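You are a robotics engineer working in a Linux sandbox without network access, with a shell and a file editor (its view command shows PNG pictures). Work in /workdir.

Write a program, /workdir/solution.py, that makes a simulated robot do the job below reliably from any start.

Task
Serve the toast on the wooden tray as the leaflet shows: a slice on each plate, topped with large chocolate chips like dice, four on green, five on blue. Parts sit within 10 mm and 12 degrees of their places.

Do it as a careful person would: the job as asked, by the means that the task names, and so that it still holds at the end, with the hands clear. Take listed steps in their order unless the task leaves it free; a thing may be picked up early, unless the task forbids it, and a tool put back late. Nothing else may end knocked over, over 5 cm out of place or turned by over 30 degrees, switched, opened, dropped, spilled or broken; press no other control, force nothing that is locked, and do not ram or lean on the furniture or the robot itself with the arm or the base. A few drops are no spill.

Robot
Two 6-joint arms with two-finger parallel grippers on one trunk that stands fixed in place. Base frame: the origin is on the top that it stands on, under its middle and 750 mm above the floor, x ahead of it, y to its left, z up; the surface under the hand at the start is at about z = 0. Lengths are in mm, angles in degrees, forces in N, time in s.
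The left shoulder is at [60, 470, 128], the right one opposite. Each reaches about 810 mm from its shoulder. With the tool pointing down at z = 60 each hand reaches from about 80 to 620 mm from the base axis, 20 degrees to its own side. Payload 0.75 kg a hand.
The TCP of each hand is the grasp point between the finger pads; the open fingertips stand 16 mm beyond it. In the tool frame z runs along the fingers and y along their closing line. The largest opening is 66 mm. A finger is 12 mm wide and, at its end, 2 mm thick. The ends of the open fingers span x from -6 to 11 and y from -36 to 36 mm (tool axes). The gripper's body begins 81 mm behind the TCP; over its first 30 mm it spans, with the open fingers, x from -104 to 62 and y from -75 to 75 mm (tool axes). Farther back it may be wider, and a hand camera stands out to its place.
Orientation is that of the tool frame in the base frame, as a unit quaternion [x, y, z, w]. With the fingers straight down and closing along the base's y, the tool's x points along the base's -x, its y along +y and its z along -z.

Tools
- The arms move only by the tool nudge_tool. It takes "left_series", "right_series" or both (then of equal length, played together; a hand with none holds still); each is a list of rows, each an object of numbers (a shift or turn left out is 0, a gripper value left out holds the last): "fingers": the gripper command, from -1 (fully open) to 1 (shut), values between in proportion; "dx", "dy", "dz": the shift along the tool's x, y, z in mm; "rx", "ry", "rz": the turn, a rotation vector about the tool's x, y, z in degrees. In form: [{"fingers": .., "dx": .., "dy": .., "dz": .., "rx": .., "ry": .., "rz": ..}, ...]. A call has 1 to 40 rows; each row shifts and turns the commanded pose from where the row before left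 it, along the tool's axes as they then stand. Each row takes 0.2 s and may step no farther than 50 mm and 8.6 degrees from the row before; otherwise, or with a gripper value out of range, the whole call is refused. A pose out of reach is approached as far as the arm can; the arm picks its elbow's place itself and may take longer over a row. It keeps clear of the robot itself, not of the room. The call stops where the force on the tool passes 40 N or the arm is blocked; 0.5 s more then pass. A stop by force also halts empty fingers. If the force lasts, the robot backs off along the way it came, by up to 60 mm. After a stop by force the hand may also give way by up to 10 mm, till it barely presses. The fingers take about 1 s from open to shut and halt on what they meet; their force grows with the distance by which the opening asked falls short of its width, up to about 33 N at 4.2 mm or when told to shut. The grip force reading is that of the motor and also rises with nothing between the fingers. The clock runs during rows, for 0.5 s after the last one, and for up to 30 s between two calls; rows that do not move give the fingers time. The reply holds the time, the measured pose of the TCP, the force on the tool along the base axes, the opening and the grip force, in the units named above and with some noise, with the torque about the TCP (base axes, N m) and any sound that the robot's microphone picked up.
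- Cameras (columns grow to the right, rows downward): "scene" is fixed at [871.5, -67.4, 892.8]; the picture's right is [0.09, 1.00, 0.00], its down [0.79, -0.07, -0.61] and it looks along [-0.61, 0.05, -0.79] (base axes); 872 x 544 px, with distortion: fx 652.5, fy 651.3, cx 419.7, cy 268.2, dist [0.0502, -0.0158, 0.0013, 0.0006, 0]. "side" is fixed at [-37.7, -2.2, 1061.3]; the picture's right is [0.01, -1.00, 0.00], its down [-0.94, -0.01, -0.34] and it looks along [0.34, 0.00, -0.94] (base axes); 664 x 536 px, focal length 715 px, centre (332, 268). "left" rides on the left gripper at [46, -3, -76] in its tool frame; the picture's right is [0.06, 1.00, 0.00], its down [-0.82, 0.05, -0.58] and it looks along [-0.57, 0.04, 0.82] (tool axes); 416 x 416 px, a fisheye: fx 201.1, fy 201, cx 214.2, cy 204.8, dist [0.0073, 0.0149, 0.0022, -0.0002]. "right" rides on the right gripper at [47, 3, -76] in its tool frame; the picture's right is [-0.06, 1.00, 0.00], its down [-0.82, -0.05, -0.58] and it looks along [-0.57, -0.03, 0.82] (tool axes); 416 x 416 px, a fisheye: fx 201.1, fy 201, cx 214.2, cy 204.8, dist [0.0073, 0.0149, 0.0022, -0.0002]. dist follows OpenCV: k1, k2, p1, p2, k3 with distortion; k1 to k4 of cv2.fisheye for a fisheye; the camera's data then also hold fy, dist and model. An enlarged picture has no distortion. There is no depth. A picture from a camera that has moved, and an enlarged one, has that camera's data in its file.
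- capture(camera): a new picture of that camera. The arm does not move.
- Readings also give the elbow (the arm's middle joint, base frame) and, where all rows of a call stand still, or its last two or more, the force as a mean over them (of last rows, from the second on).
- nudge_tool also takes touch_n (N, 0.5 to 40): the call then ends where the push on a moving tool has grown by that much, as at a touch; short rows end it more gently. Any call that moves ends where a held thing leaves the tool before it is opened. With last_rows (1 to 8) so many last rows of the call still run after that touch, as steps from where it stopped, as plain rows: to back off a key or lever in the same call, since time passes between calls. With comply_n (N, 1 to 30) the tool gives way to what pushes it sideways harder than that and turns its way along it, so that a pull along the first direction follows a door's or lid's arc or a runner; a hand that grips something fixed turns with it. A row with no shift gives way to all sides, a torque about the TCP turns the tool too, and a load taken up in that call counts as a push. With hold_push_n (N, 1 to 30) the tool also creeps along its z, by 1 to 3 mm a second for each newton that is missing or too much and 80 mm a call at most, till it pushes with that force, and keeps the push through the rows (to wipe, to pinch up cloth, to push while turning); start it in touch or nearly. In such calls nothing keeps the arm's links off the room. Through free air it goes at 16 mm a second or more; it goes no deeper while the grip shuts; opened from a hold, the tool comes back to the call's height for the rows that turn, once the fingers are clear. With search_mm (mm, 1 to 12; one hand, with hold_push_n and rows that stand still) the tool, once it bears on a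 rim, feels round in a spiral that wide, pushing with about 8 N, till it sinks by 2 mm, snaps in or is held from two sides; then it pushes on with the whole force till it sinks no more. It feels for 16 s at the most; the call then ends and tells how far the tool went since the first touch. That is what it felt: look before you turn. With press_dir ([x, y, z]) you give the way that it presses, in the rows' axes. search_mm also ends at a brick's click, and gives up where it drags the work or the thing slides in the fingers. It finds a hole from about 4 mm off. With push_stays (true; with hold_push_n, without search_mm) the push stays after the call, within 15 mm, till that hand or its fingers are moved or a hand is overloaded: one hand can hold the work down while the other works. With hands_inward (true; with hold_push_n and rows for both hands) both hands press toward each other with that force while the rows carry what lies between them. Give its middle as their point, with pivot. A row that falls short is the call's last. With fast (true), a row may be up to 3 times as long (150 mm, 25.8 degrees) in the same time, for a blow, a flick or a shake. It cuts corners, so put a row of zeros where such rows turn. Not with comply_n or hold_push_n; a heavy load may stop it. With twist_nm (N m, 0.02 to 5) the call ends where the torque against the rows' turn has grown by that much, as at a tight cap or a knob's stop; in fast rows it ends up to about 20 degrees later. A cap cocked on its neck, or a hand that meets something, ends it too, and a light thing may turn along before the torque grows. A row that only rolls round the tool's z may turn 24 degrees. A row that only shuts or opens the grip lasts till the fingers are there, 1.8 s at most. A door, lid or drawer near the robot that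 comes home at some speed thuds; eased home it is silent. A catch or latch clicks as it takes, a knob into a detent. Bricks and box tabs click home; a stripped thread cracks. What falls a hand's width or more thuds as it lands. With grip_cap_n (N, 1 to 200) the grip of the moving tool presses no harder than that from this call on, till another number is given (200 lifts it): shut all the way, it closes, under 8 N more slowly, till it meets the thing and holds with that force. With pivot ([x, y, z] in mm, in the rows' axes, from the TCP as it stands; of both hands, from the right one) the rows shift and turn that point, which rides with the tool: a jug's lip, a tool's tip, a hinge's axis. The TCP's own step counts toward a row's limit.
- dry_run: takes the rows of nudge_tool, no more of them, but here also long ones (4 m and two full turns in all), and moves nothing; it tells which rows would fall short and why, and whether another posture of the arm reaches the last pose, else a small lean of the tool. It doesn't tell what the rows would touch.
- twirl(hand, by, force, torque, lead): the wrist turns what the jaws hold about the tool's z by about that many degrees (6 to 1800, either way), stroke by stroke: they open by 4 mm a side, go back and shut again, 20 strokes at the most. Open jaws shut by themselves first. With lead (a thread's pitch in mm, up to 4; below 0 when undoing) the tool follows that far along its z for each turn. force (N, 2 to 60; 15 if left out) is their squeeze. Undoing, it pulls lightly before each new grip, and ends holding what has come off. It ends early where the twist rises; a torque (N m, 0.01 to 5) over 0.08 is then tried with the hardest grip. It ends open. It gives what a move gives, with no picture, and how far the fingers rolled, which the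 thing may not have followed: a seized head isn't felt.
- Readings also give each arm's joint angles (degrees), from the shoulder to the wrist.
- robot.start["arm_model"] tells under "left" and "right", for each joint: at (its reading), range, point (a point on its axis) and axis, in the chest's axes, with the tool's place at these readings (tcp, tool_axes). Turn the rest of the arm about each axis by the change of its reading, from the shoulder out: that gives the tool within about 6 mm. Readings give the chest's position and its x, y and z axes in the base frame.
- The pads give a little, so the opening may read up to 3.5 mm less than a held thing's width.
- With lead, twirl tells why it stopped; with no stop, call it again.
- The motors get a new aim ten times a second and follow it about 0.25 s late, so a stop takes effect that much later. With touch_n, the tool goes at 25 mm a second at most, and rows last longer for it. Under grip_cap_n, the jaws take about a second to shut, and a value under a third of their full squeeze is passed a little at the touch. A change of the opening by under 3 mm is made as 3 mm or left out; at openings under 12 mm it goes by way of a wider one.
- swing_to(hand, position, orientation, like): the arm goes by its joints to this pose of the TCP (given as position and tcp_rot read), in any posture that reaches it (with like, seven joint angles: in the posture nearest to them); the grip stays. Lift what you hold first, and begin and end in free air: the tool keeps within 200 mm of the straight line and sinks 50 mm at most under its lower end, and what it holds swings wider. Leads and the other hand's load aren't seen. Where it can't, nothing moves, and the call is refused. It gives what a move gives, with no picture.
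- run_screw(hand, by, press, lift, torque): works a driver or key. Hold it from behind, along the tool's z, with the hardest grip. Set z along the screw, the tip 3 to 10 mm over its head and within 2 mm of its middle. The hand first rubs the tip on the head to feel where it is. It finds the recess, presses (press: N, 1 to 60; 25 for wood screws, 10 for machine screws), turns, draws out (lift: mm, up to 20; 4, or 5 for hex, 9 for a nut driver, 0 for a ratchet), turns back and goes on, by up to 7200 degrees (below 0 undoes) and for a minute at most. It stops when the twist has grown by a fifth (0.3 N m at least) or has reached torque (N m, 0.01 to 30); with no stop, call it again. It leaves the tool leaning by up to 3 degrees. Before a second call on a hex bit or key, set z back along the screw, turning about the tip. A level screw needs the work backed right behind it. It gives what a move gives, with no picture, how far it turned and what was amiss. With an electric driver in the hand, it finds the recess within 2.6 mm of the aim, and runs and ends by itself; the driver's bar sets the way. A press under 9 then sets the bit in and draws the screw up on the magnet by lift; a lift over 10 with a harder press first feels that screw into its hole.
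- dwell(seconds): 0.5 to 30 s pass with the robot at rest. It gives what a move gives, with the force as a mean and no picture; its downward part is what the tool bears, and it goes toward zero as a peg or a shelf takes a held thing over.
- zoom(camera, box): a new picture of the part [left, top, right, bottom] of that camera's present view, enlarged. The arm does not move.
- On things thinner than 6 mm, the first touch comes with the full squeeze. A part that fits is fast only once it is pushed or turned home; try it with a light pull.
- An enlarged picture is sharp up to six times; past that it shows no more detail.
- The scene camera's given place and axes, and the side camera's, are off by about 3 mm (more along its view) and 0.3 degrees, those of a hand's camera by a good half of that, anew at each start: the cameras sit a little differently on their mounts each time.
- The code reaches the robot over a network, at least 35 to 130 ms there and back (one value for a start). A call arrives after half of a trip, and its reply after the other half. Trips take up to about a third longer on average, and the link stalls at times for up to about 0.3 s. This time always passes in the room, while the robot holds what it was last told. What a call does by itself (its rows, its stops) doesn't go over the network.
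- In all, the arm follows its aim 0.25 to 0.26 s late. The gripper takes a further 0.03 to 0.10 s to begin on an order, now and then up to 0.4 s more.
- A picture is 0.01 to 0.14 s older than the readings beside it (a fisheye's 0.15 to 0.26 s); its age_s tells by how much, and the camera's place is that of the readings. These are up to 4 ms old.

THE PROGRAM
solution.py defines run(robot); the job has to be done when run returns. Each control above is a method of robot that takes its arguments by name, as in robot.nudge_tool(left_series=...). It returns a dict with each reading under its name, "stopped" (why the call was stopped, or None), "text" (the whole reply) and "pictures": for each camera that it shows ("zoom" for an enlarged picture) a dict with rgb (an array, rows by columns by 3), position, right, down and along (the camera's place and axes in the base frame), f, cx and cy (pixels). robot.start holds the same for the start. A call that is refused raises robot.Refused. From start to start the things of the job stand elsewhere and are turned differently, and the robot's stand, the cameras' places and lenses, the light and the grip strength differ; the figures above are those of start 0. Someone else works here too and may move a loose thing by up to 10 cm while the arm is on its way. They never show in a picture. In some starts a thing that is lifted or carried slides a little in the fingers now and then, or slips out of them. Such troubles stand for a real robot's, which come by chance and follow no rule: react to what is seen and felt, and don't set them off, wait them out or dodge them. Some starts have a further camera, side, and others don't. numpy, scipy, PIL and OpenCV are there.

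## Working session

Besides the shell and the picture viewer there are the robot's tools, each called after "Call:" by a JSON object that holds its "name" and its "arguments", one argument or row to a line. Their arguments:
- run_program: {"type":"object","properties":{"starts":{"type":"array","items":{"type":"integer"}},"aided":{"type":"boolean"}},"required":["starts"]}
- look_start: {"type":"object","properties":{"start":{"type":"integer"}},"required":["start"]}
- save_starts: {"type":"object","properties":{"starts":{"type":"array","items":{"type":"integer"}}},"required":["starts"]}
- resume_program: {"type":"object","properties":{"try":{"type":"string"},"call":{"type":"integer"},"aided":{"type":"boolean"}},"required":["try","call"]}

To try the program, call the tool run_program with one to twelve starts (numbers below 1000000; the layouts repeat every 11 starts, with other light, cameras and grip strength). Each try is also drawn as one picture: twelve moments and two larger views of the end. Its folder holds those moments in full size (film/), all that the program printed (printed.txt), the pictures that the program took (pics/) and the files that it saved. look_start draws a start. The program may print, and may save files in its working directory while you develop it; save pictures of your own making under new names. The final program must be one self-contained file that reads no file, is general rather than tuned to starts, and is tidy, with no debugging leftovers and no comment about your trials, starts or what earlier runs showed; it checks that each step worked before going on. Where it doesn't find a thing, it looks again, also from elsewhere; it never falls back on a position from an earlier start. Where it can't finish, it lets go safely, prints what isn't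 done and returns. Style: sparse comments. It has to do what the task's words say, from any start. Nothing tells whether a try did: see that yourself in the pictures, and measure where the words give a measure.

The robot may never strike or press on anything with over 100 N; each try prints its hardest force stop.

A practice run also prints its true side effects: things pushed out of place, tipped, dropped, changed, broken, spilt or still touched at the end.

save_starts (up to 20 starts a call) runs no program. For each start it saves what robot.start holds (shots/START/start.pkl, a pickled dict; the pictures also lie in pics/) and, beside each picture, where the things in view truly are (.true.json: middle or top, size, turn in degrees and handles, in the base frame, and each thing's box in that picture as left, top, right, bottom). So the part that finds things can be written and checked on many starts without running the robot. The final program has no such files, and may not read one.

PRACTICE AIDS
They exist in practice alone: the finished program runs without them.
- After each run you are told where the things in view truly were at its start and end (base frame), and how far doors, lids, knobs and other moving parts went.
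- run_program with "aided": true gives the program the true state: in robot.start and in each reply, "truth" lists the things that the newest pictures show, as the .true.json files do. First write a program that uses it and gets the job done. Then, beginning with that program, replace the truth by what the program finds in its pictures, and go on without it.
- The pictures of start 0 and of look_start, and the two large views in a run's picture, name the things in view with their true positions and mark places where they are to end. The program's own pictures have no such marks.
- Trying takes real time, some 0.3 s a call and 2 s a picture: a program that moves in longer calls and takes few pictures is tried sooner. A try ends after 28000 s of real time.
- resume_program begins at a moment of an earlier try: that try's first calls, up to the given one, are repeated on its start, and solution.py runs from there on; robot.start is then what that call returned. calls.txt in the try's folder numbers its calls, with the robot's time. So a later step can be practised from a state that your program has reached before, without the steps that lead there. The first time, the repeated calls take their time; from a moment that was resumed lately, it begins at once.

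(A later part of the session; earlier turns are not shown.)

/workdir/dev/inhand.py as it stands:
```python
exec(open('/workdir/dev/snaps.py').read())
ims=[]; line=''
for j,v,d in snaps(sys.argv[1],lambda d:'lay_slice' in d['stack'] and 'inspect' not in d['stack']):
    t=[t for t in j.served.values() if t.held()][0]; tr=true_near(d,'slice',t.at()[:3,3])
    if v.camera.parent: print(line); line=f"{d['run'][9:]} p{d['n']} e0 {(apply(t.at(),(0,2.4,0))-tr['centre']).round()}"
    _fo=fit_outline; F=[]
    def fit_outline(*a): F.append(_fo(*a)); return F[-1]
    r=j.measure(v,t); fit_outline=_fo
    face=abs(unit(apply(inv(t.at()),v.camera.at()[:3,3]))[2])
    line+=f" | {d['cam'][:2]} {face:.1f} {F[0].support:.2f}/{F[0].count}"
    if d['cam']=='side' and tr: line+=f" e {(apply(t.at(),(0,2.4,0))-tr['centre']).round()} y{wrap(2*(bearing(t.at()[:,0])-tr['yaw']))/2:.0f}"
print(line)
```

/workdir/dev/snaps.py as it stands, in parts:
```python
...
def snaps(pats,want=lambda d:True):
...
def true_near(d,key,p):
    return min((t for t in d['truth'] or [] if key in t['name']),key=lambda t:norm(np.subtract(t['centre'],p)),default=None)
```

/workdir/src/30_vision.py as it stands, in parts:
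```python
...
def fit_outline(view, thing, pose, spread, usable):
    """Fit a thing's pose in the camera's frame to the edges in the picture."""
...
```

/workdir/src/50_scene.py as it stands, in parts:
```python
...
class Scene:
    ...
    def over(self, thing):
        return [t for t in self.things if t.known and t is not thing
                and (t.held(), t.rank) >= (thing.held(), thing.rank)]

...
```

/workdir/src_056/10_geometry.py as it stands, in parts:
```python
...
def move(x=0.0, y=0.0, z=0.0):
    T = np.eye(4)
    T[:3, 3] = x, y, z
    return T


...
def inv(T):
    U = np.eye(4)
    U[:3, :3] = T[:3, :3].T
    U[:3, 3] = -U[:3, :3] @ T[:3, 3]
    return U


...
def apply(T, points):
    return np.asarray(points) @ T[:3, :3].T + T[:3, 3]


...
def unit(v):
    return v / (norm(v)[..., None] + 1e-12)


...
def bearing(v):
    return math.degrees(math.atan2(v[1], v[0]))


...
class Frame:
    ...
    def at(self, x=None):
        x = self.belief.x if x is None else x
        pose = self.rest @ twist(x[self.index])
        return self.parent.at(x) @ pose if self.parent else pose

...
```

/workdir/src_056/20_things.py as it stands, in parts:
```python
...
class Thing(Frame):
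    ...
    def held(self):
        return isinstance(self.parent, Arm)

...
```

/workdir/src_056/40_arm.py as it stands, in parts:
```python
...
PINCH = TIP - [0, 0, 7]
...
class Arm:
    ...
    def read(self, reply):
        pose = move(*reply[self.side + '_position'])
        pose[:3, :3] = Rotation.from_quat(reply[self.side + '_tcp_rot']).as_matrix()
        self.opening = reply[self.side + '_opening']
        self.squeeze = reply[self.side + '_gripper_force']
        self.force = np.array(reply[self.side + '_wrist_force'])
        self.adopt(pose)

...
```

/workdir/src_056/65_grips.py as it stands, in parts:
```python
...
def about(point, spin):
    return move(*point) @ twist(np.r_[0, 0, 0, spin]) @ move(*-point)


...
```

View /workdir/pics/m.png

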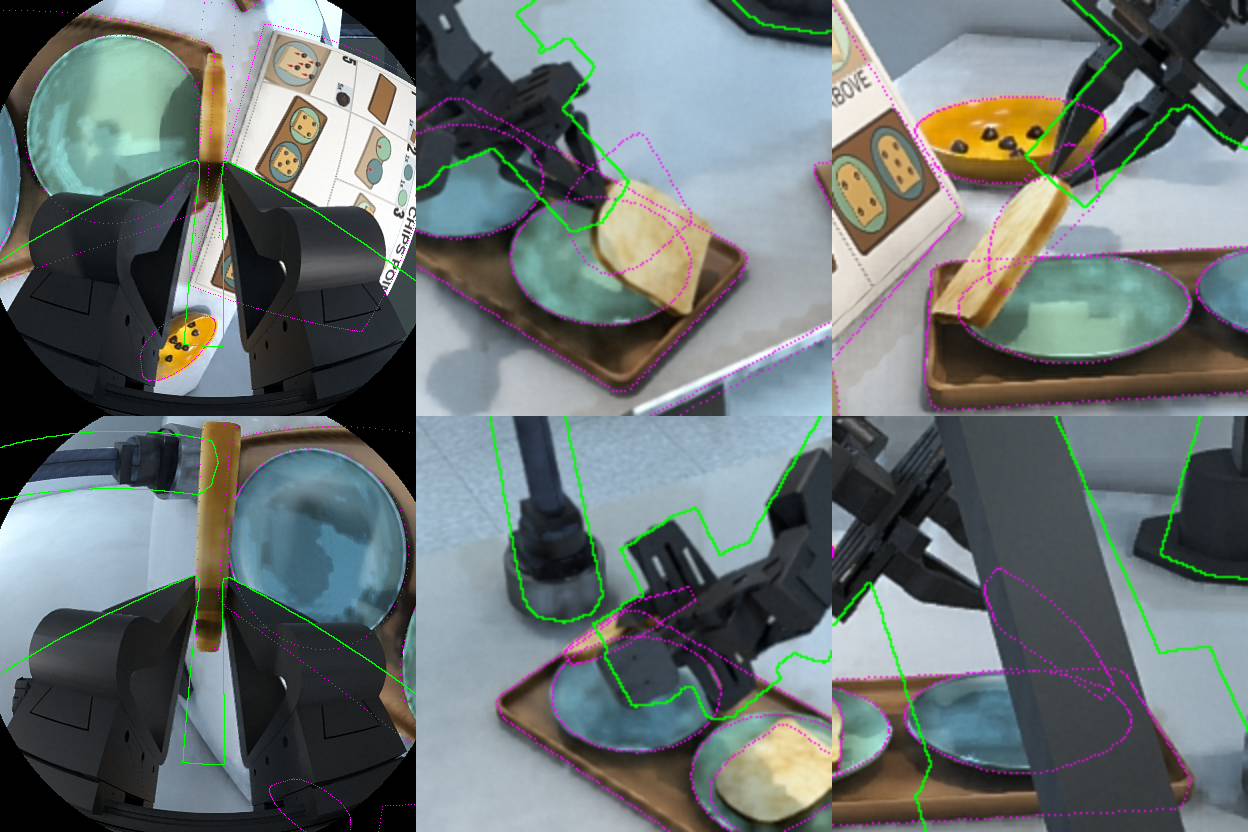

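```bash
cd /workdir && cat dev/xslice.py dev/xgrip.py dev/xslip.py; cat > /tmp/h2.py <<'EOF'
exec(open('/workdir/dev/snaps.py').read())
def table(j,t,views):
    arm=t.parent; pinch,normal=apply(arm.at(),PINCH),arm.at()[:3,1]; out=unit(t.at()[:3,3]-pinch)
    usable=[j.usable(v,j.over(t)) for v in views]; t0=time.time()
    for slide in (0,12):
      for swing in range(-75,76,15):
        g=about(pinch,swing*normal)@move(*slide*out)@t.at()
        fits=[fit_outline(v,t,inv(v.camera.at())@g,np.diag(np.square([5,5,2,1.5,1.5,6])),u) for v,u in zip(views,usable)]
        s=''
        for v,f in zip(views,fits):
            o=inv(t.at())@v.camera.at()@f.pose
            s+=f' | {f.support:.2f}/{f.count:3d} {o[0,3]:4.0f} {o[1,3]:4.0f} {bearing(o[:,0]):4.0f}'
        print(f'{slide:2d} {swing:3d} {sum((f.support-.7)*f.count for f in fits):5.0f}',s)
    print(time.time()-t0)
for ns in ((30,31,32,33),(34,35,36)):
    views=[]
    for j,v,d in snaps('056_start187',lambda d:d['n'] in ns): views.append(v); print(d['cam'],end=' ')
    t=[t for t in j.served.values() if t.held()][0]; tr=true_near(d,'slice',t.at()[:3,3]); print(tr and apply(inv(t.at()),tr['centre']),tr)
    table(j,t,views)
EOF
python3 /tmp/h2.py
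```

```text
_rng = np.random.default_rng(int(time.time() * 1000) % 100000)
_far = {}; _send0 = Arm.send
def _send(arm, rows):
    t = arm.load
    if not isinstance(t, Slice) or _far.get(t) == 0: return _send0(arm, rows)
    s = _jobs[0]; name = [n for n in s.served if s.served[n] is t][0]
    far = _far.setdefault(t, _rng.uniform(45, 190)); T = arm.at(); G = inv(T) @ t.at(); n = None
    for i, r in enumerate(rows):
        T = T @ twist(np.array([r.get(k, 0.) for k in ('dx', 'dy', 'dz', 'rx', 'ry', 'rz')]))
        if norm((T @ G - s.slice_place(name))[:3, 3]) < far: n = i; break
    if n is None: return _send0(arm, rows)
    _far[t] = 0; _send0(arm, rows[:max(0, n - 30)])
    o = arm.opening; F = lambda o: 1 - o / 33
    arm.order(rows[max(0, n - 30):n] + [dict(rows[n], fingers=F(o + 5)), STILL, STILL, STILL]); arm.fingers(11.3); arm.lost()
    tr = []
    for c in s.fixed + [arm.camera]:
        s.robot.capture(camera=c.name); tr.append(true_of(s.robot, t.name, t.at()[:3, 3]))
    u = min((u for u in tr if u), key=lambda u: norm(u['centre'] - t.at()[:3, 3]), default=None)
    print('DROP', len(s.robot.log), t.at()[:3, 3].round(), 'place', s.slice_place(name)[:2, 3].round(), u and (u['centre'], u['yaw'], u['tilt']))
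    raise Trouble('left')
Arm.send = _send
CHIP_PLACES = {'green': [], 'blue': []}; Job.check_slices = lambda s: None; run = _run0

def run(robot):
    job = Job(robot); rng = np.random.default_rng(1)
    F = lambda o: 1 - o / 33
    def one(arm, ask, cap):
        W = arm.opening
        arm.order([{'fingers': F(ask)}, STILL], grip_cap_n=cap)
        s = [(arm.opening, arm.squeeze)]
        arm.order([STILL] * 2); s.append((arm.opening, arm.squeeze))
        f = np.array(s)[:, 1]; o = np.array(s)[:, 0]
        print(f'{W}>' * (W != 30) + (f'{o[-1]}/{f.mean():.1f}' if np.ptp(o) < .3 and np.ptp(f) < 2 else 'K' + ','.join(f'{a}/{b:.0f}' for a, b in s)), end=' ')
        return f[-1] < .4 and o[-1] < 11.5
    for arm in job.arms: arm.fingers(66); job.sight_fingers(job.view(arm.camera))
    job.survey(); job.station(REST)
    job.slice_places = lambda arm, *a: [Option(1, arm.at(), None, None)]
    plans = [[(10.3, 1, 14)], [(10.3, 1, 14)]]
    def grips(arm):
        home = arm.at(); dead = 0
        for ask, reset, n in plans.pop(0):
            print('\n', ask, end=': ')
            for k in range(n):
                if reset: arm.slide(back(home, 45), 25); arm.fingers(0, 200); arm.fingers(30)
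                arm.slide(home @ move(y=rng.uniform(-1.5, 1.5)) @ Rz(rng.uniform(-2, 2)) @ Rx(rng.uniform(-1.5, 1.5)))
                dead += one(arm, ask, 2 if plans else 2.6); arm.fingers(30)
                if dead > 1: return
    def pinch(arm, toast, *a, **k):
        grips(arm); arm.slide(back(arm.at(), 70))
        toast.put(toast.at(), np.zeros(6)); toast.known = True
        raise Trouble
    job.pinch = pinch
    for _ in range(2):
        try: job.pick_slice('green', job.rack.filled())
        except Trouble as e: print(e)

_rng = np.random.default_rng(int(time.time() * 1000) % 100000)
DROP = {Plate: (0, 45), Slice: (0, 45), Chip: (3, 45)}
_left = {}; _done = collections.Counter(); _send0 = Arm.send
def _send(arm, rows):
    t = arm.load
    if not t or _done[type(t)] >= DROP[type(t)][0] or _left.get(t) == 'done': return _send0(arm, rows)
    n = _left.setdefault(t, int(_rng.uniform(4, DROP[type(t)][1])))
    if n >= len(rows): _left[t] -= len(rows); return _send0(arm, rows)
    _done[type(t)] += 1; _left[t] = 'done' if type(t) is not Chip else 100 + n
    o = arm.opening; F = lambda o: 1 - o / 33
    arm.order(rows[:n] + [dict(rows[n], fingers=F(o + 5)), STILL, STILL, STILL]); arm.fingers(11.3 * (type(t) is Slice)); arm.lost()
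    s = _jobs[0]; tr = []
    for c in s.fixed + [arm.camera]:
        s.robot.capture(camera=c.name); tr.append(true_of(s.robot, t.name, t.at()[:3, 3]))
    u = min((u for u in tr if u), key=lambda u: norm(u['centre'] - t.at()[:3, 3]), default=None)
    print('DROP', len(s.robot.log), t.name, t.at()[:3, 3].round(), 'op', arm.opening, u and (u['centre'], u['tilt']))
    raise Trouble('left')
Arm.send = _send
if not DROP[Chip][0]:
    CHIP_PLACES = {'green': [], 'blue': []}; Job.check_slices = lambda s: None; run = _run0
scene side left right [ 12.8 -40.   -0.8] {'name': 'toast slice', 'centre': [356.0, 348.0, 154.0], 'size': [86.0, 110.0, 12.0], 'yaw': -110.0, 'tilt': 90, 'foot_top_z': [95.0, 213.0]}
 0 -75   -46  | 0.03/ 34   -4   37  -76 | 0.18/ 49   -1   35  -76 | 0.81/ 16   -1   28  -79 | 0.00/  0   -4   35  -75
 0 -60   -61  | 0.03/ 36   -5   33  -60 | 0.11/ 56   -6   28  -58 | 0.50/ 20   -6   27  -60 | 0.00/  0   -7   28  -60
 0 -45   -79  | 0.03/ 36   -9   20  -46 | 0.19/ 70   -3   17  -50 | 0.31/ 48   -7   20  -42 | 0.00/  0   -8   21  -45
 0 -30   -85  | 0.03/ 37   -7   14  -31 | 0.25/ 67   -3   21  -29 | 0.25/ 67   -2   10  -24 | 0.00/  0   -7   13  -30
 0 -15  -101  | 0.00/ 37   -4    6  -15 | 0.15/ 95  -12    6  -15 | 0.44/ 88    6    5   -3 | 0.00/  0   -4    6  -15
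 0   0   -61  | 0.27/ 45    9   -1    5 | 0.20/ 85    9   -1    6 | 0.72/ 78    5    1   11 | 0.00/  0    0   -0    0
 0  15   -56  | 0.20/ 44    6   -6   12 | 0.25/ 85    9   -7    9 | 0.76/ 72    4   -5   16 | 0.00/  0    6   -5   15
 0  30   -61  | 0.06/ 47   12   -8   30 | 0.18/ 84   14   -9   28 | 0.90/ 67    5  -12   23 | 0.00/  0   13   -8   30
 0  45   -62  | 0.07/ 46   20   -9   45 | 0.17/ 82   17   -9   41 | 0.87/ 63    5  -18   30 | 0.00/  0   20   -9   45
 0  60   -86  | 0.07/ 42   29   -9   61 | 0.18/ 73   24  -11   60 | 0.46/ 89   12   -0   63 | 0.00/  0   28   -8   60
 0  75   -93  | 0.05/ 40   36   -6   75 | 0.14/ 72   28   -6   72 | 0.40/ 90   14    1   72 | 0.00/  0   35   -6   75
12 -75   -55  | 0.13/ 31  -15   45  -75 | 0.14/ 50  -14   41  -72 | 0.17/ 18  -13   40  -75 | 0.00/  0  -14   42  -75
12 -60   -60  | 0.03/ 35  -19   33  -61 | 0.13/ 55  -15   33  -57 | 0.41/ 17  -17   30  -60 | 0.00/  0  -18   32  -60
12 -45   -63  | 0.03/ 36  -20   21  -46 | 0.32/ 63  -14   25  -31 | 0.34/ 41  -18   20  -41 | 0.00/  0  -20   21  -45
12 -30   -78  | 0.03/ 34  -20    9  -31 | 0.17/ 87  -17    7  -31 | 0.55/ 62  -17   10  -25 | 0.00/  0  -19   11  -30
12 -15  -109  | 0.00/ 36  -15    1  -15 | 0.14/ 94  -16   -1  -13 | 0.27/ 71  -14   -0  -14 | 0.00/  0  -15    1  -15
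12   0   -67  | 0.00/ 39   -9   -8   -0 | 0.22/ 93  -16  -13   -5 | 0.77/ 77    5   -5   13 | 0.00/  0   -9   -8    0
12  15   -49  | 0.21/ 42    5  -13   16 | 0.25/ 79    7  -17   13 | 0.79/ 68    6  -13   18 | 1.00/  2   -0  -15   15
12  30   -52  | 0.21/ 48   21  -28   30 | 0.26/ 82   10  -28   18 | 0.82/ 65    8  -20   25 | 1.00/  0   10  -19   30
12  45   -48  | 0.27/ 48   25  -29   48 | 0.23/ 79   19  -21   39 | 0.85/ 62   10  -29   34 | 0.00/  0   20  -21   45
12  60   -61  | 0.31/ 48   26  -30   58 | 0.12/ 78   30  -21   60 | 0.74/ 66   12  -36   45 | 0.00/  0   31  -20   60
12  75   -72  | 0.05/ 40   41  -16   75 | 0.23/ 71   42  -18   79 | 0.03/ 18   41  -16   75 | 0.00/  0   41  -16   75
0.5426373481750488
left scene side [-31.3  -5.   -1.8] {'name': 'toast slice', 'centre': [365.0, 66.0, 66.0], 'size': [86.0, 110.0, 12.0], 'yaw': -47.0, 'tilt': 133, 'foot_top_z': [11.0, 120.0]}
 0 -75   -58  | 0.41/ 63   -4   39  -76 | 0.00/ 49   -4   35  -75 | 0.54/ 37   -0   29  -69
 0 -60   -39  | 0.51/ 71   -7   23  -53 | 0.28/ 46   -3   19  -54 | 0.55/ 42   -5   25  -57
 0 -45   -28  | 0.67/ 82  -12   16  -41 | 0.28/ 46   -6   19  -49 | 0.56/ 45  -12   18  -48
 0 -30   -48  | 0.64/ 83  -10   19  -32 | 0.04/ 48   -6   15  -29 | 0.46/ 48  -14   12  -41
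 0 -15   -61  | 0.61/ 92  -15   13  -16 | 0.06/ 48   -5    6  -15 | 0.20/ 45   -5    4  -14
 0   0   -73  | 0.46/104  -17   -0   -1 | 0.04/ 48    1   -1   -1 | 0.31/ 42   -0   -1    1
 0  15   -64  | 0.50/107  -14  -13   16 | 0.06/ 48    5   -5   15 | 0.32/ 34    4   -2   13
 0  30   -82  | 0.31/100    7  -19   30 | 0.04/ 48   12   -6   30 | 0.34/ 32   13   -7   32
 0  45   -76  | 0.35/ 85   18  -16   49 | 0.02/ 46   21   -8   45 | 0.20/ 30   18   -7   45
 0  60   -70  | 0.32/ 78   25  -15   60 | 0.07/ 43   27   -7   60 | 0.24/ 29   24   -6   60
 0  75   -69  | 0.23/ 61   33   -8   75 | 0.05/ 42   34   -5   75 | 0.13/ 23   35   -6   75
12 -75   -59  | 0.37/ 60  -13   38  -74 | 0.00/ 46  -14   42  -75 | 0.54/ 41   -9   33  -68
12 -60   -45  | 0.54/ 68  -15   27  -57 | 0.00/ 46  -18   32  -60 | 0.66/ 47  -15   26  -56
12 -45   -30  | 0.66/ 74  -15   22  -43 | 0.21/ 48  -14   17  -44 | 0.63/ 52  -23   15  -50
12 -30   -38  | 0.75/ 83  -18   15  -35 | 0.10/ 49  -23   10  -31 | 0.47/ 55  -22    8  -39
12 -15   -55  | 0.53/100  -19   -0  -14 | 0.32/ 50  -19  -10  -13 | 0.37/ 57  -23   -4  -15
12   0   -58  | 0.51/108  -17  -14    2 | 0.27/ 51  -17  -12   -5 | 0.36/ 47  -11   -8    1
12  15   -68  | 0.49/110  -15  -13   15 | 0.10/ 50   -4  -10   15 | 0.34/ 41   -3  -11   12
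12  30   -84  | 0.41/115  -12  -13   22 | 0.02/ 49    9  -17   30 | 0.24/ 38    7  -18   30
12  45   -90  | 0.28/ 99    9  -35   45 | 0.00/ 47   20  -21   45 | 0.27/ 37   14  -19   42
12  60   -71  | 0.38/ 60   31  -18   59 | 0.02/ 41   32  -19   59 | 0.05/ 37   32  -19   59
12  75   -64  | 0.06/ 34   41  -16   75 | 0.03/ 37   42  -14   73 | 0.10/ 29   41  -15   74
0.4617795944213867
```

```bash
cd /workdir && for d in runs/0{26,27,28,29,32,46,47,48,49,50,56}_*; do grep -H -E "STOPPED|looking again|Stopped|SOUND" $d/printed.txt | cut -c6-150 | head -8; done | sed 's#/printed.txt##' | head -90; python3 dev/inhand.py 048,049,050,056
```

```text
026_start4:green plate on the tray: the green plate cannot be reached; looking again
026_start4:Stopped: the right arm has no clear way
026_start6:blue plate on the tray: the blue plate has moved; looking again
026_start9:chip 4 on green: the chip is not where it was; looking again
027_start12:STOPPED 91 stopped in row 1 (left hand): the held thing left the tool; the commanded pose is now the measured one
027_start4:chip 1 on blue: the dish has moved; looking again
028_start12:slice on the green plate: the slice has slipped out; looking again
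028_start12:slice on the green plate: the slice lies where it cannot be gripped; looking again
028_start12:slice on the green plate: the slice lies where it cannot be gripped; looking again
028_start12:slice on the green plate: the slice lies where it cannot be gripped; looking again
028_start12:slice on the green plate: the slice lies where it cannot be gripped; looking again
028_start12:slice on the green plate: the slice lies where it cannot be gripped; looking again
028_start12:slice on the green plate: the slice lies where it cannot be gripped; looking again
028_start12:Stopped: no success with: slice on the green plate
029_start12:STOPPED 100 stopped in row 1 (left hand): the held thing left the tool; the commanded pose is now the measured one
029_start20:slice on the green plate: the rack is not where it was; looking again
029_start20:chip 3 on green: the fingers missed the chip; looking again
029_start20:STOPPED 254 stopped in row 4 (right hand): the held thing left the tool; the commanded pose is now the measured one
029_start20:chip 3 on green: stopped in row 4 (right hand): the held thing left the tool; the commanded pose is now the measured one;
029_start20:STOPPED 380 stopped in row 4 (right hand): the held thing left the tool; the commanded pose is now the measured one
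029_start20:chip 3 on blue: stopped in row 4 (right hand): the held thing left the tool; the commanded pose is now the measured one; 
029_start21:green plate on the tray: the green plate is not where it was; looking again
029_start21:green plate on the tray: the green plate is not where it was; looking again
029_start21:slice on the green plate: the slice is not where it should be; looking again
029_start21:STOPPED 223 stopped in row 6 (right hand): the held thing left the tool; the commanded pose is now the measured one
029_start21:chip 1 on green: stopped in row 6 (right hand): the held thing left the tool; the commanded pose is now the measured one;
029_start21:STOPPED 256 stopped in row 4 (right hand): the held thing left the tool; the commanded pose is now the measured one
029_start21:chip 1 on green: stopped in row 4 (right hand): the held thing left the tool; the commanded pose is now the measured one;
029_start21:chip 3 on green: the fingers missed the chip; looking again
029_start22:blue plate on the tray: the blue plate cannot be reached; looking again
029_start22:blue plate on the tray: the blue plate cannot be reached; looking again
029_start22:blue plate on the tray: the blue plate cannot be reached; looking again
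029_start22:blue plate on the tray: the blue plate cannot be reached; looking again
029_start22:blue plate on the tray: the blue plate cannot be reached; looking again
029_start22:blue plate on the tray: the blue plate cannot be reached; looking again
029_start22:Stopped: no success with: blue plate on the tray
029_start23:STOPPED 151 stopped in row 2 (right hand): the held thing left the tool; the commanded pose is now the measured one
029_start23:chip 1 on green: the fingers missed the chip; looking again
029_start23:STOPPED 184 stopped in row 4 (right hand): the held thing left the tool; the commanded pose is now the measured one
029_start23:chip 1 on green: stopped in row 4 (right hand): the held thing left the tool; the commanded pose is now the measured one;
029_start23:chip 3 on green: the fingers missed the chip; looking again
029_start23:chip 5 on blue: the fingers missed the chip; looking again
029_start23:chip 5 on blue: the fingers missed the chip; looking again
029_start24:blue plate on the tray: the blue plate cannot be reached; looking again
029_start24:STOPPED 141 stopped in row 2 (left hand): the held thing left the tool; the commanded pose is now the measured one
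029_start24:STOPPED 326 stopped in row 4 (right hand): the held thing left the tool; the commanded pose is now the measured one
029_start24:chip 3 on blue: stopped in row 4 (right hand): the held thing left the tool; the commanded pose is now the measured one; 
029_start24:STOPPED 356 stopped in row 4 (right hand): the held thing left the tool; the commanded pose is now the measured one
029_start24:chip 3 on blue: stopped in row 4 (right hand): the held thing left the tool; the commanded pose is now the measured one; 
029_start24:STOPPED 386 stopped in row 3 (right hand): the held thing left the tool; the commanded pose is now the measured one
029_start24:chip 3 on blue: stopped in row 3 (right hand): the held thing left the tool; the commanded pose is now the measured one; 
029_start26:STOPPED 291 stopped in row 21 (right hand): the held thing left the tool; the commanded pose is now the measured one
029_start26:chip 3 on blue: stopped in row 21 (right hand): the held thing left the tool; the commanded pose is now the measured one;
029_start26:chip 5 on blue: no spare chip is to be seen; looking again
029_start26:chip 1 on blue: the chip is not where it was; looking again
029_start26:chip 1 on blue: the chip is not where it was; looking again
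029_start26:chip 1 on blue: the chip cannot be reached; looking again
029_start26:chip 1 on blue: the chip cannot be reached; looking again
029_start26:chip 1 on blue: the chip cannot be reached; looking again
029_start29:blue plate on the tray: the blue plate cannot be reached; looking again
029_start30:blue plate on the tray: the blue plate cannot be reached; looking again
029_start30:chip 2 on green: the fingers missed the chip; looking again
032_start0:chip 2 on blue: the chip is not where it was; looking again
032_start21:green plate on the tray: the green plate is not where it should be; looking again
032_start24:chip 3 on blue: the fingers missed the chip; looking again
032_start31:STOPPED 146 stopped in row 2 (left hand): the held thing left the tool; the commanded pose is now the measured one
032_start31:slice on the blue plate: stopped in row 2 (left hand): the held thing left the tool; the commanded pose is now the measur
032_start31:STOPPED 220 stopped in row 13 (right hand): the held thing left the tool; the commanded pose is now the measured one
032_start31:chip 2 on green: stopped in row 13 (right hand): the held thing left the tool; the commanded pose is now the measured one
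032_start34:STOPPED 178 stopped in row 4 (right hand): the held thing left the tool; the commanded pose is now the measured one
032_start34:chip 1 on green: stopped in row 4 (right hand): the held thing left the tool; the commanded pose is now the measured one;
032_start34:STOPPED 306 stopped in row 4 (right hand): the held thing left the tool; the commanded pose is now the measured one
032_start34:chip 1 on blue: stopped in row 4 (right hand): the held thing left the tool; the commanded pose is now the measured one; 
046_start32:green plate on the tray: left; looking again
046_start32:SOUND 156 heard: thud
046_start32:slice on the green plate: left; looking again
046_start32:slice on the green plate: the slice cannot be reached; looking again
046_start32:slice on the green plate: the slice cannot be reached; looking again
046_start32:slice on the green plate: the slice cannot be reached; looking again
046_start32:slice on the green plate: the slice cannot be reached; looking again
046_start32:slice on the green plate: the slice cannot be reached; looking again
046_start33:SOUND 46 heard: thud
046_start33:green plate on the tray: left; looking again
046_start33:SOUND 160 heard: thud
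046_start33:slice on the green plate: left; looking again
046_start33:slice on the green plate: the slice cannot be reached; looking again
046_start33:slice on the green plate: the slice cannot be reached; looking again
046_start33:slice on the green plate: the slice cannot be reached; looking again
046_start33:slice on the green plate: the slice cannot be reached; looking again
046_start34:green plate on the tray: left; looking again

43 p29 e0 [ -7. -10.   4.] | le 0.0 0.64/118 | sc 0.6 0.89/46 | si 0.7 0.70/40 e [-3. -2. -0.] y-1
43 p35 e0 [-2. -7. -2.] | le 0.0 1.02/94 | sc 0.8 1.00/60 | si 0.2 0.00/0 e [-4. -3. -0.] y1
45 p29 e0 [-4. -0.  2.] | le 0.0 1.02/62 | sc 0.1 0.00/0 | si 0.6 0.00/0 e [-5. -1. -0.] y-1
45 p35 e0 [-2. -0.  1.] | le 0.0 0.94/65 | sc 0.1 1.00/0 | si 0.5 0.00/0 e [-3. -1. -0.] y0
46 p29 e0 [ 1. -2.  1.] | le 0.0 0.94/64 | sc 0.7 0.98/43 | si 0.5 0.77/44 e [ 0. -2.  0.] y1
46 p37 e0 [ 1. -1.  0.] | le 0.0 0.71/63 | sc 0.6 1.08/39 | si 0.5 0.95/39 e [ 2. -1. -0.] y-2
47 p36 e0 [-1. -5.  2.] | le 0.0 0.97/64 | sc 0.8 0.83/53 | si 0.4 0.67/39 e [-1. -4.  1.] y0
47 p44 e0 [-1. -3.  0.] | le 0.0 1.05/62 | sc 0.7 1.02/48 | si 0.4 0.47/34 e [-2. -3.  1.] y0
48 p29 e0 [ 1. -4.  1.] | le 0.0 0.95/63 | sc 0.6 0.93/46 | si 0.6 0.00/0 e [ 1. -4.  0.] y-1
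48 p35 e0 [ 2. -5.  0.] | le 0.0 1.02/64 | sc 0.6 1.02/43 | si 0.6 0.56/25 e [ 1. -3.  1.] y-0
49 p30 e0 [ 1. -4.  1.] | le 0.0 0.97/61 | sc 0.3 1.00/29 | si 0.3 0.88/34 e [ 1. -4. -0.] y-0
49 p36 e0 [ 1. -2.  2.] | le 0.0 1.08/63 | sc 0.3 1.00/26 | si 0.3 1.00/35 e [ 2. -2.  1.] y1
44 p44 e0 [ -6. -10.  -7.] | le 0.0 0.49/111 | sc 1.0 0.49/55 | si 0.3 0.55/11 e [ -7. -11.  -7.] y14
46 p29 e0 [-0. -2.  1.] | le 0.0 0.94/65 | sc 0.7 0.88/43 | si 0.5 0.79/43 e [-0. -2.  0.] y1
46 p43 e0 [-0. -3.  1.] | le 0.0 0.69/62 | sc 0.6 0.97/40 | si 0.5 0.88/40 e [ 0. -1.  1.] y0
46 p53 e0 [ 0. -2.  0.] | le 0.0 0.78/63 | sc 0.6 1.00/40 | si 0.5 0.93/41 e [ 1. -1.  1.] y-1
50 p38 e0 [-7.  5.  8.] | ri 0.0 0.88/82 | sc 0.8 0.86/58 | si 0.4 0.88/26 e [-1. -1.  2.] y-1
51 p42 e0 [10. 10.  9.] | le 0.0 0.96/117 | sc 0.7 0.95/55 | si 0.4 0.50/10 e [1. 0. 2.] y-3
53 p38 e0 [ 1. -2.  1.] | le 0.0 0.86/63 | sc 0.2 0.86/21 | si 0.5 0.42/38 e [ 1. -2. -0.] y-2
53 p52 e0 [ 1. -2.  1.] | le 0.0 1.11/55 | sc 0.1 1.12/24 | si 0.5 0.37/40 e [ 0. -2. -1.] y-3
54 p29 e0 [-3. -2. -1.] | le 0.0 1.00/114 | sc 0.8 0.93/58 | si 0.5 1.00/30 e [-3. -2.  0.] y-1
54 p35 e0 [-4. -3. -2.] | le 0.0 0.93/84 | sc 0.7 1.00/50 | si 0.6 0.88/37 e [-5. -1.  2.] y-1
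56 p29 e0 [ 1. -1.  1.] | le 0.0 0.73/63 | sc 0.1 0.00/0 | si 0.5 0.96/24 e [-0. -2.  0.] y-1
56 p35 e0 [ 0. -1. -0.] | le 0.0 0.72/67 | sc 0.1 0.00/0 | si 0.4 0.00/0 e [-1. -2.  0.] y0
57 p37 e0 [-3. -3.  2.] | le 0.0 0.85/64 | sc 0.7 0.85/48 | si 0.3 0.00/0 e [-3. -0.  0.] y-1
57 p43 e0 [-2.  1.  3.] | le 0.0 0.67/66 | sc 0.7 1.00/46 | si 0.3 0.00/1 e [-2. -1.  0.] y-1
58 p29 e0 [-4. -1.  2.] | le 0.0 0.92/65 | sc 0.6 0.95/38 | si 0.5 0.88/41 e [-4. -0.  4.] y-0
58 p35 e0 [-4. -2.  1.] | le 0.0 0.98/63 | sc 0.7 1.00/41 | si 0.5 0.97/37 e [-4. -1.  2.] y0
59 p29 e0 [-1. -1. -2.] | le 0.0 0.98/62 | sc 0.5 0.97/40 | si 0.5 1.00/14 e [-1. -2.  2.] y-0
59 p43 e0 [ 0. -2. -0.] | le 0.0 1.05/64 | sc 0.4 1.06/35 | si 0.5 0.50/10 e [ 0. -0. -0.] y-0
60 p30 e0 [ 0. -5.  1.] | le 0.0 0.83/65 | sc 0.2 0.00/0 | si 0.2 0.00/0 e [ 0. -3. -1.] y0
60 p36 e0 [-0. -5.  0.] | le 0.0 0.77/62 | sc 0.2 1.25/4 | si 0.2 0.92/13 e [ 2. -4. -1.] y-0
61 p30 e0 [-4.  4.  5.] | le 0.0 0.85/62 | sc 0.6 0.98/42 | si 0.6 1.00/37 e [-3.  1.  3.] y-0
61 p36 e0 [-1.  1.  1.] | le 0.0 0.86/65 | sc 0.6 0.92/37 | si 0.7 1.02/46 e [-3.  1.  1.] y-0
62 p35 e0 [-0. -3.  2.] | le 0.0 0.89/64 | sc 0.8 0.95/44 | si 0.3 0.86/7 e [-1. -1.  1.] y-0
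62 p41 e0 [-3. -3.  1.] | le 0.0 0.77/66 | sc 0.9 1.00/48 | si 0.1 0.96/23 e [-2. -1.  0.] y-0
63 p30 e0 [ 2.  1. -1.] | le 0.0 0.85/62 | sc 0.7 0.91/53 | si 0.8 1.00/39 e [ 1.  2. -1.] y-1
63 p36 e0 [ 2.  2. -1.] | le 0.0 0.91/66 | sc 0.7 0.96/52 | si 0.8 0.95/43 e [ 0.  3. -1.] y-1
64 p29 e0 [-3. -3.  1.] | le 0.0 0.70/61 | sc 0.9 1.02/57 | si 0.4 0.95/22 e [-1. -3. -1.] y-0
64 p44 e0 [-5. -3. -0.] | le 0.0 0.77/65 | sc 0.9 0.89/57 | si 0.3 0.00/0 e [-3. -3.  3.] y-0
109 p29 e0 [-2. -3. -1.] | le 0.0 0.97/115 | sc 0.5 1.20/30 | si 0.3 0.81/36 e [-3. -2.  1.] y-1
109 p35 e0 [-5. -3. -2.] | le 0.0 1.05/93 | sc 0.8 1.00/63 | si 0.1 0.00/0 e [-5. -2.  0.] y0
132 p38 e0 [ 3.  1. -2.] | le 0.0 0.89/114 | sc 0.4 0.81/43 | si 0.9 0.27/60 e [ 1.  0. -1.] y0
132 p46 e0 [-0. -0. -1.] | le 0.0 0.99/90 | sc 0.4 0.83/39 | si 0.2 0.00/0 e [0. 0. 1.] y1
140 p30 e0 [0. 0. 0.] | le 0.0 0.48/69 | sc 0.8 1.02/55 | si 0.5 1.00/9 e [1. 0. 2.] y-1
140 p40 e0 [ 1.  1. -0.] | le 0.0 0.59/64 | sc 0.8 1.02/56 | si 0.5 0.62/21 e [ 1.  1. -1.] y-1
143 p44 e0 [ 1. -1.  0.] | le 0.0 0.91/109 | sc 0.8 0.74/53 | si 0.6 0.96/49 e [ 1. -1. -1.] y-0
143 p50 e0 [-0.  1. -0.] | le 0.0 1.03/86 | sc 0.0 1.50/2 | si 0.9 0.97/65 e [-1. -1.  1.] y-2
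168 p30 e0 [-1.  2.  7.] | le 0.0 0.90/59 | sc 0.4 1.03/30 | si 0.5 0.21/19 e [-1. -0.  1.] y-1
168 p36 e0 [-1.  1.  1.] | le 0.0 0.98/65 | sc 0.5 0.64/42 | si 0.5 1.00/0 e [-3.  0.  2.] y-0
187 p34 e0 [-16. -14.  27.] | le 0.0 0.46/104 | sc 0.8 0.04/48 | si 0.3 0.29/41 e [-17. -14.  24.] y67
187 p68 e0 [ 2. -1. -1.] | le 0.0 0.95/94 | sc 0.2 1.00/12 | si 0.2 0.00/0 e [3. 0. 1.] y-0
55 p32 e0 [-0. -3. -1.] | le 0.0 0.70/116 | sc 1.0 0.80/71 | si 0.2 0.76/37 e [-2. -3. -0.] y-0
55 p42 e0 [-3. -1. -0.] | le 0.0 0.82/93 | sc 0.1 0.00/0 | si 0.1 0.00/0 e [-8.  0. -3.] y2
64 p35 e0 [-3. -3.  0.] | le 0.0 0.74/61 | sc 0.9 1.04/57 | si 0.3 0.95/22 e [-2. -2. -1.] y0
64 p41 e0 [-3. -4.  1.] | le 0.0 0.71/63 | sc 0.9 1.00/57 | si 0.3 0.00/0 e [-1. -3. -0.] y-1
```

```bash
cd /workdir && for d in runs/0{33,34,35,36,37,38,39,48,50,56}_*; do grep -H -E "looking again|Stopped|SOUND" $d/printed.txt | cut -c6-130 | head -4; done | sed 's#/printed.txt##; s/; looking again//' | head -40; python3 - <<'EOF'
import glob,os
n=0;s=0
for d in glob.glob('/workdir/shots/*'):
    n+=1; s+=bool(glob.glob(d+'/pics/*side.png'))
print(n,s)
EOF
```

```text
035_start36:chip 5 on blue: no spare chip is to be seen
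035_start36:chip 5 on blue: no spare chip is to be seen
035_start36:chip 5 on blue: no spare chip is to be seen
035_start36:chip 5 on blue: no spare chip is to be seen
035_start37:chip 4 on green: the fingers missed the chip
035_start38:chip 4 on blue: stopped in row 3 (left hand): the held thing left the tool; the commanded pose is now
035_start38:chip 2 on green: the chip is not where it was
035_start38:chip 1 on green: the chip is not where it was
035_start38:chip 1 on green: the table is not where it should be
036_start39:green plate on the tray: stopped in row 6 (left hand): the held thing left the tool; the commanded po
036_start39:Stopped: not found: green plate
036_start40:slice on the blue plate: the slice has not come along
036_start40:Stopped: not found: slice
036_start41:chip 1 on green: the fingers have come down on something
036_start42:green plate on the tray: the green plate has moved
048_start43:chip 1 on green: left
048_start43:chip 3 on green: left
048_start43:chip 1 on blue: left
048_start45:chip 1 on green: left
048_start45:chip 3 on green: left
048_start45:chip 1 on blue: left
048_start45:chip 3 on blue: the chip is not where it was
048_start46:chip 1 on green: left
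048_start46:chip 2 on green: left
048_start46:chip 4 on green: left
048_start47:blue plate on the tray: the blue plate has moved
048_start47:chip 1 on green: left
048_start47:chip 3 on green: left
048_start47:chip 1 on blue: left
048_start48:chip 1 on green: left
048_start48:chip 4 on green: left
048_start48:chip 4 on green: the slice is not where it should be
048_start48:chip 4 on green: the slice is not where it should be
048_start49:chip 1 on green: left
048_start49:chip 2 on green: left
048_start49:chip 4 on green: left
050_start55:Stopped: not found: blue plate
050_start57:chip 1 on blue: stopped in row 4 (right hand): the held thing left the tool; the commanded pose is no
050_start62:blue plate on the tray: the blue plate has moved
050_start64:slice on the blue plate: the slice is not where it should be
120 120
```

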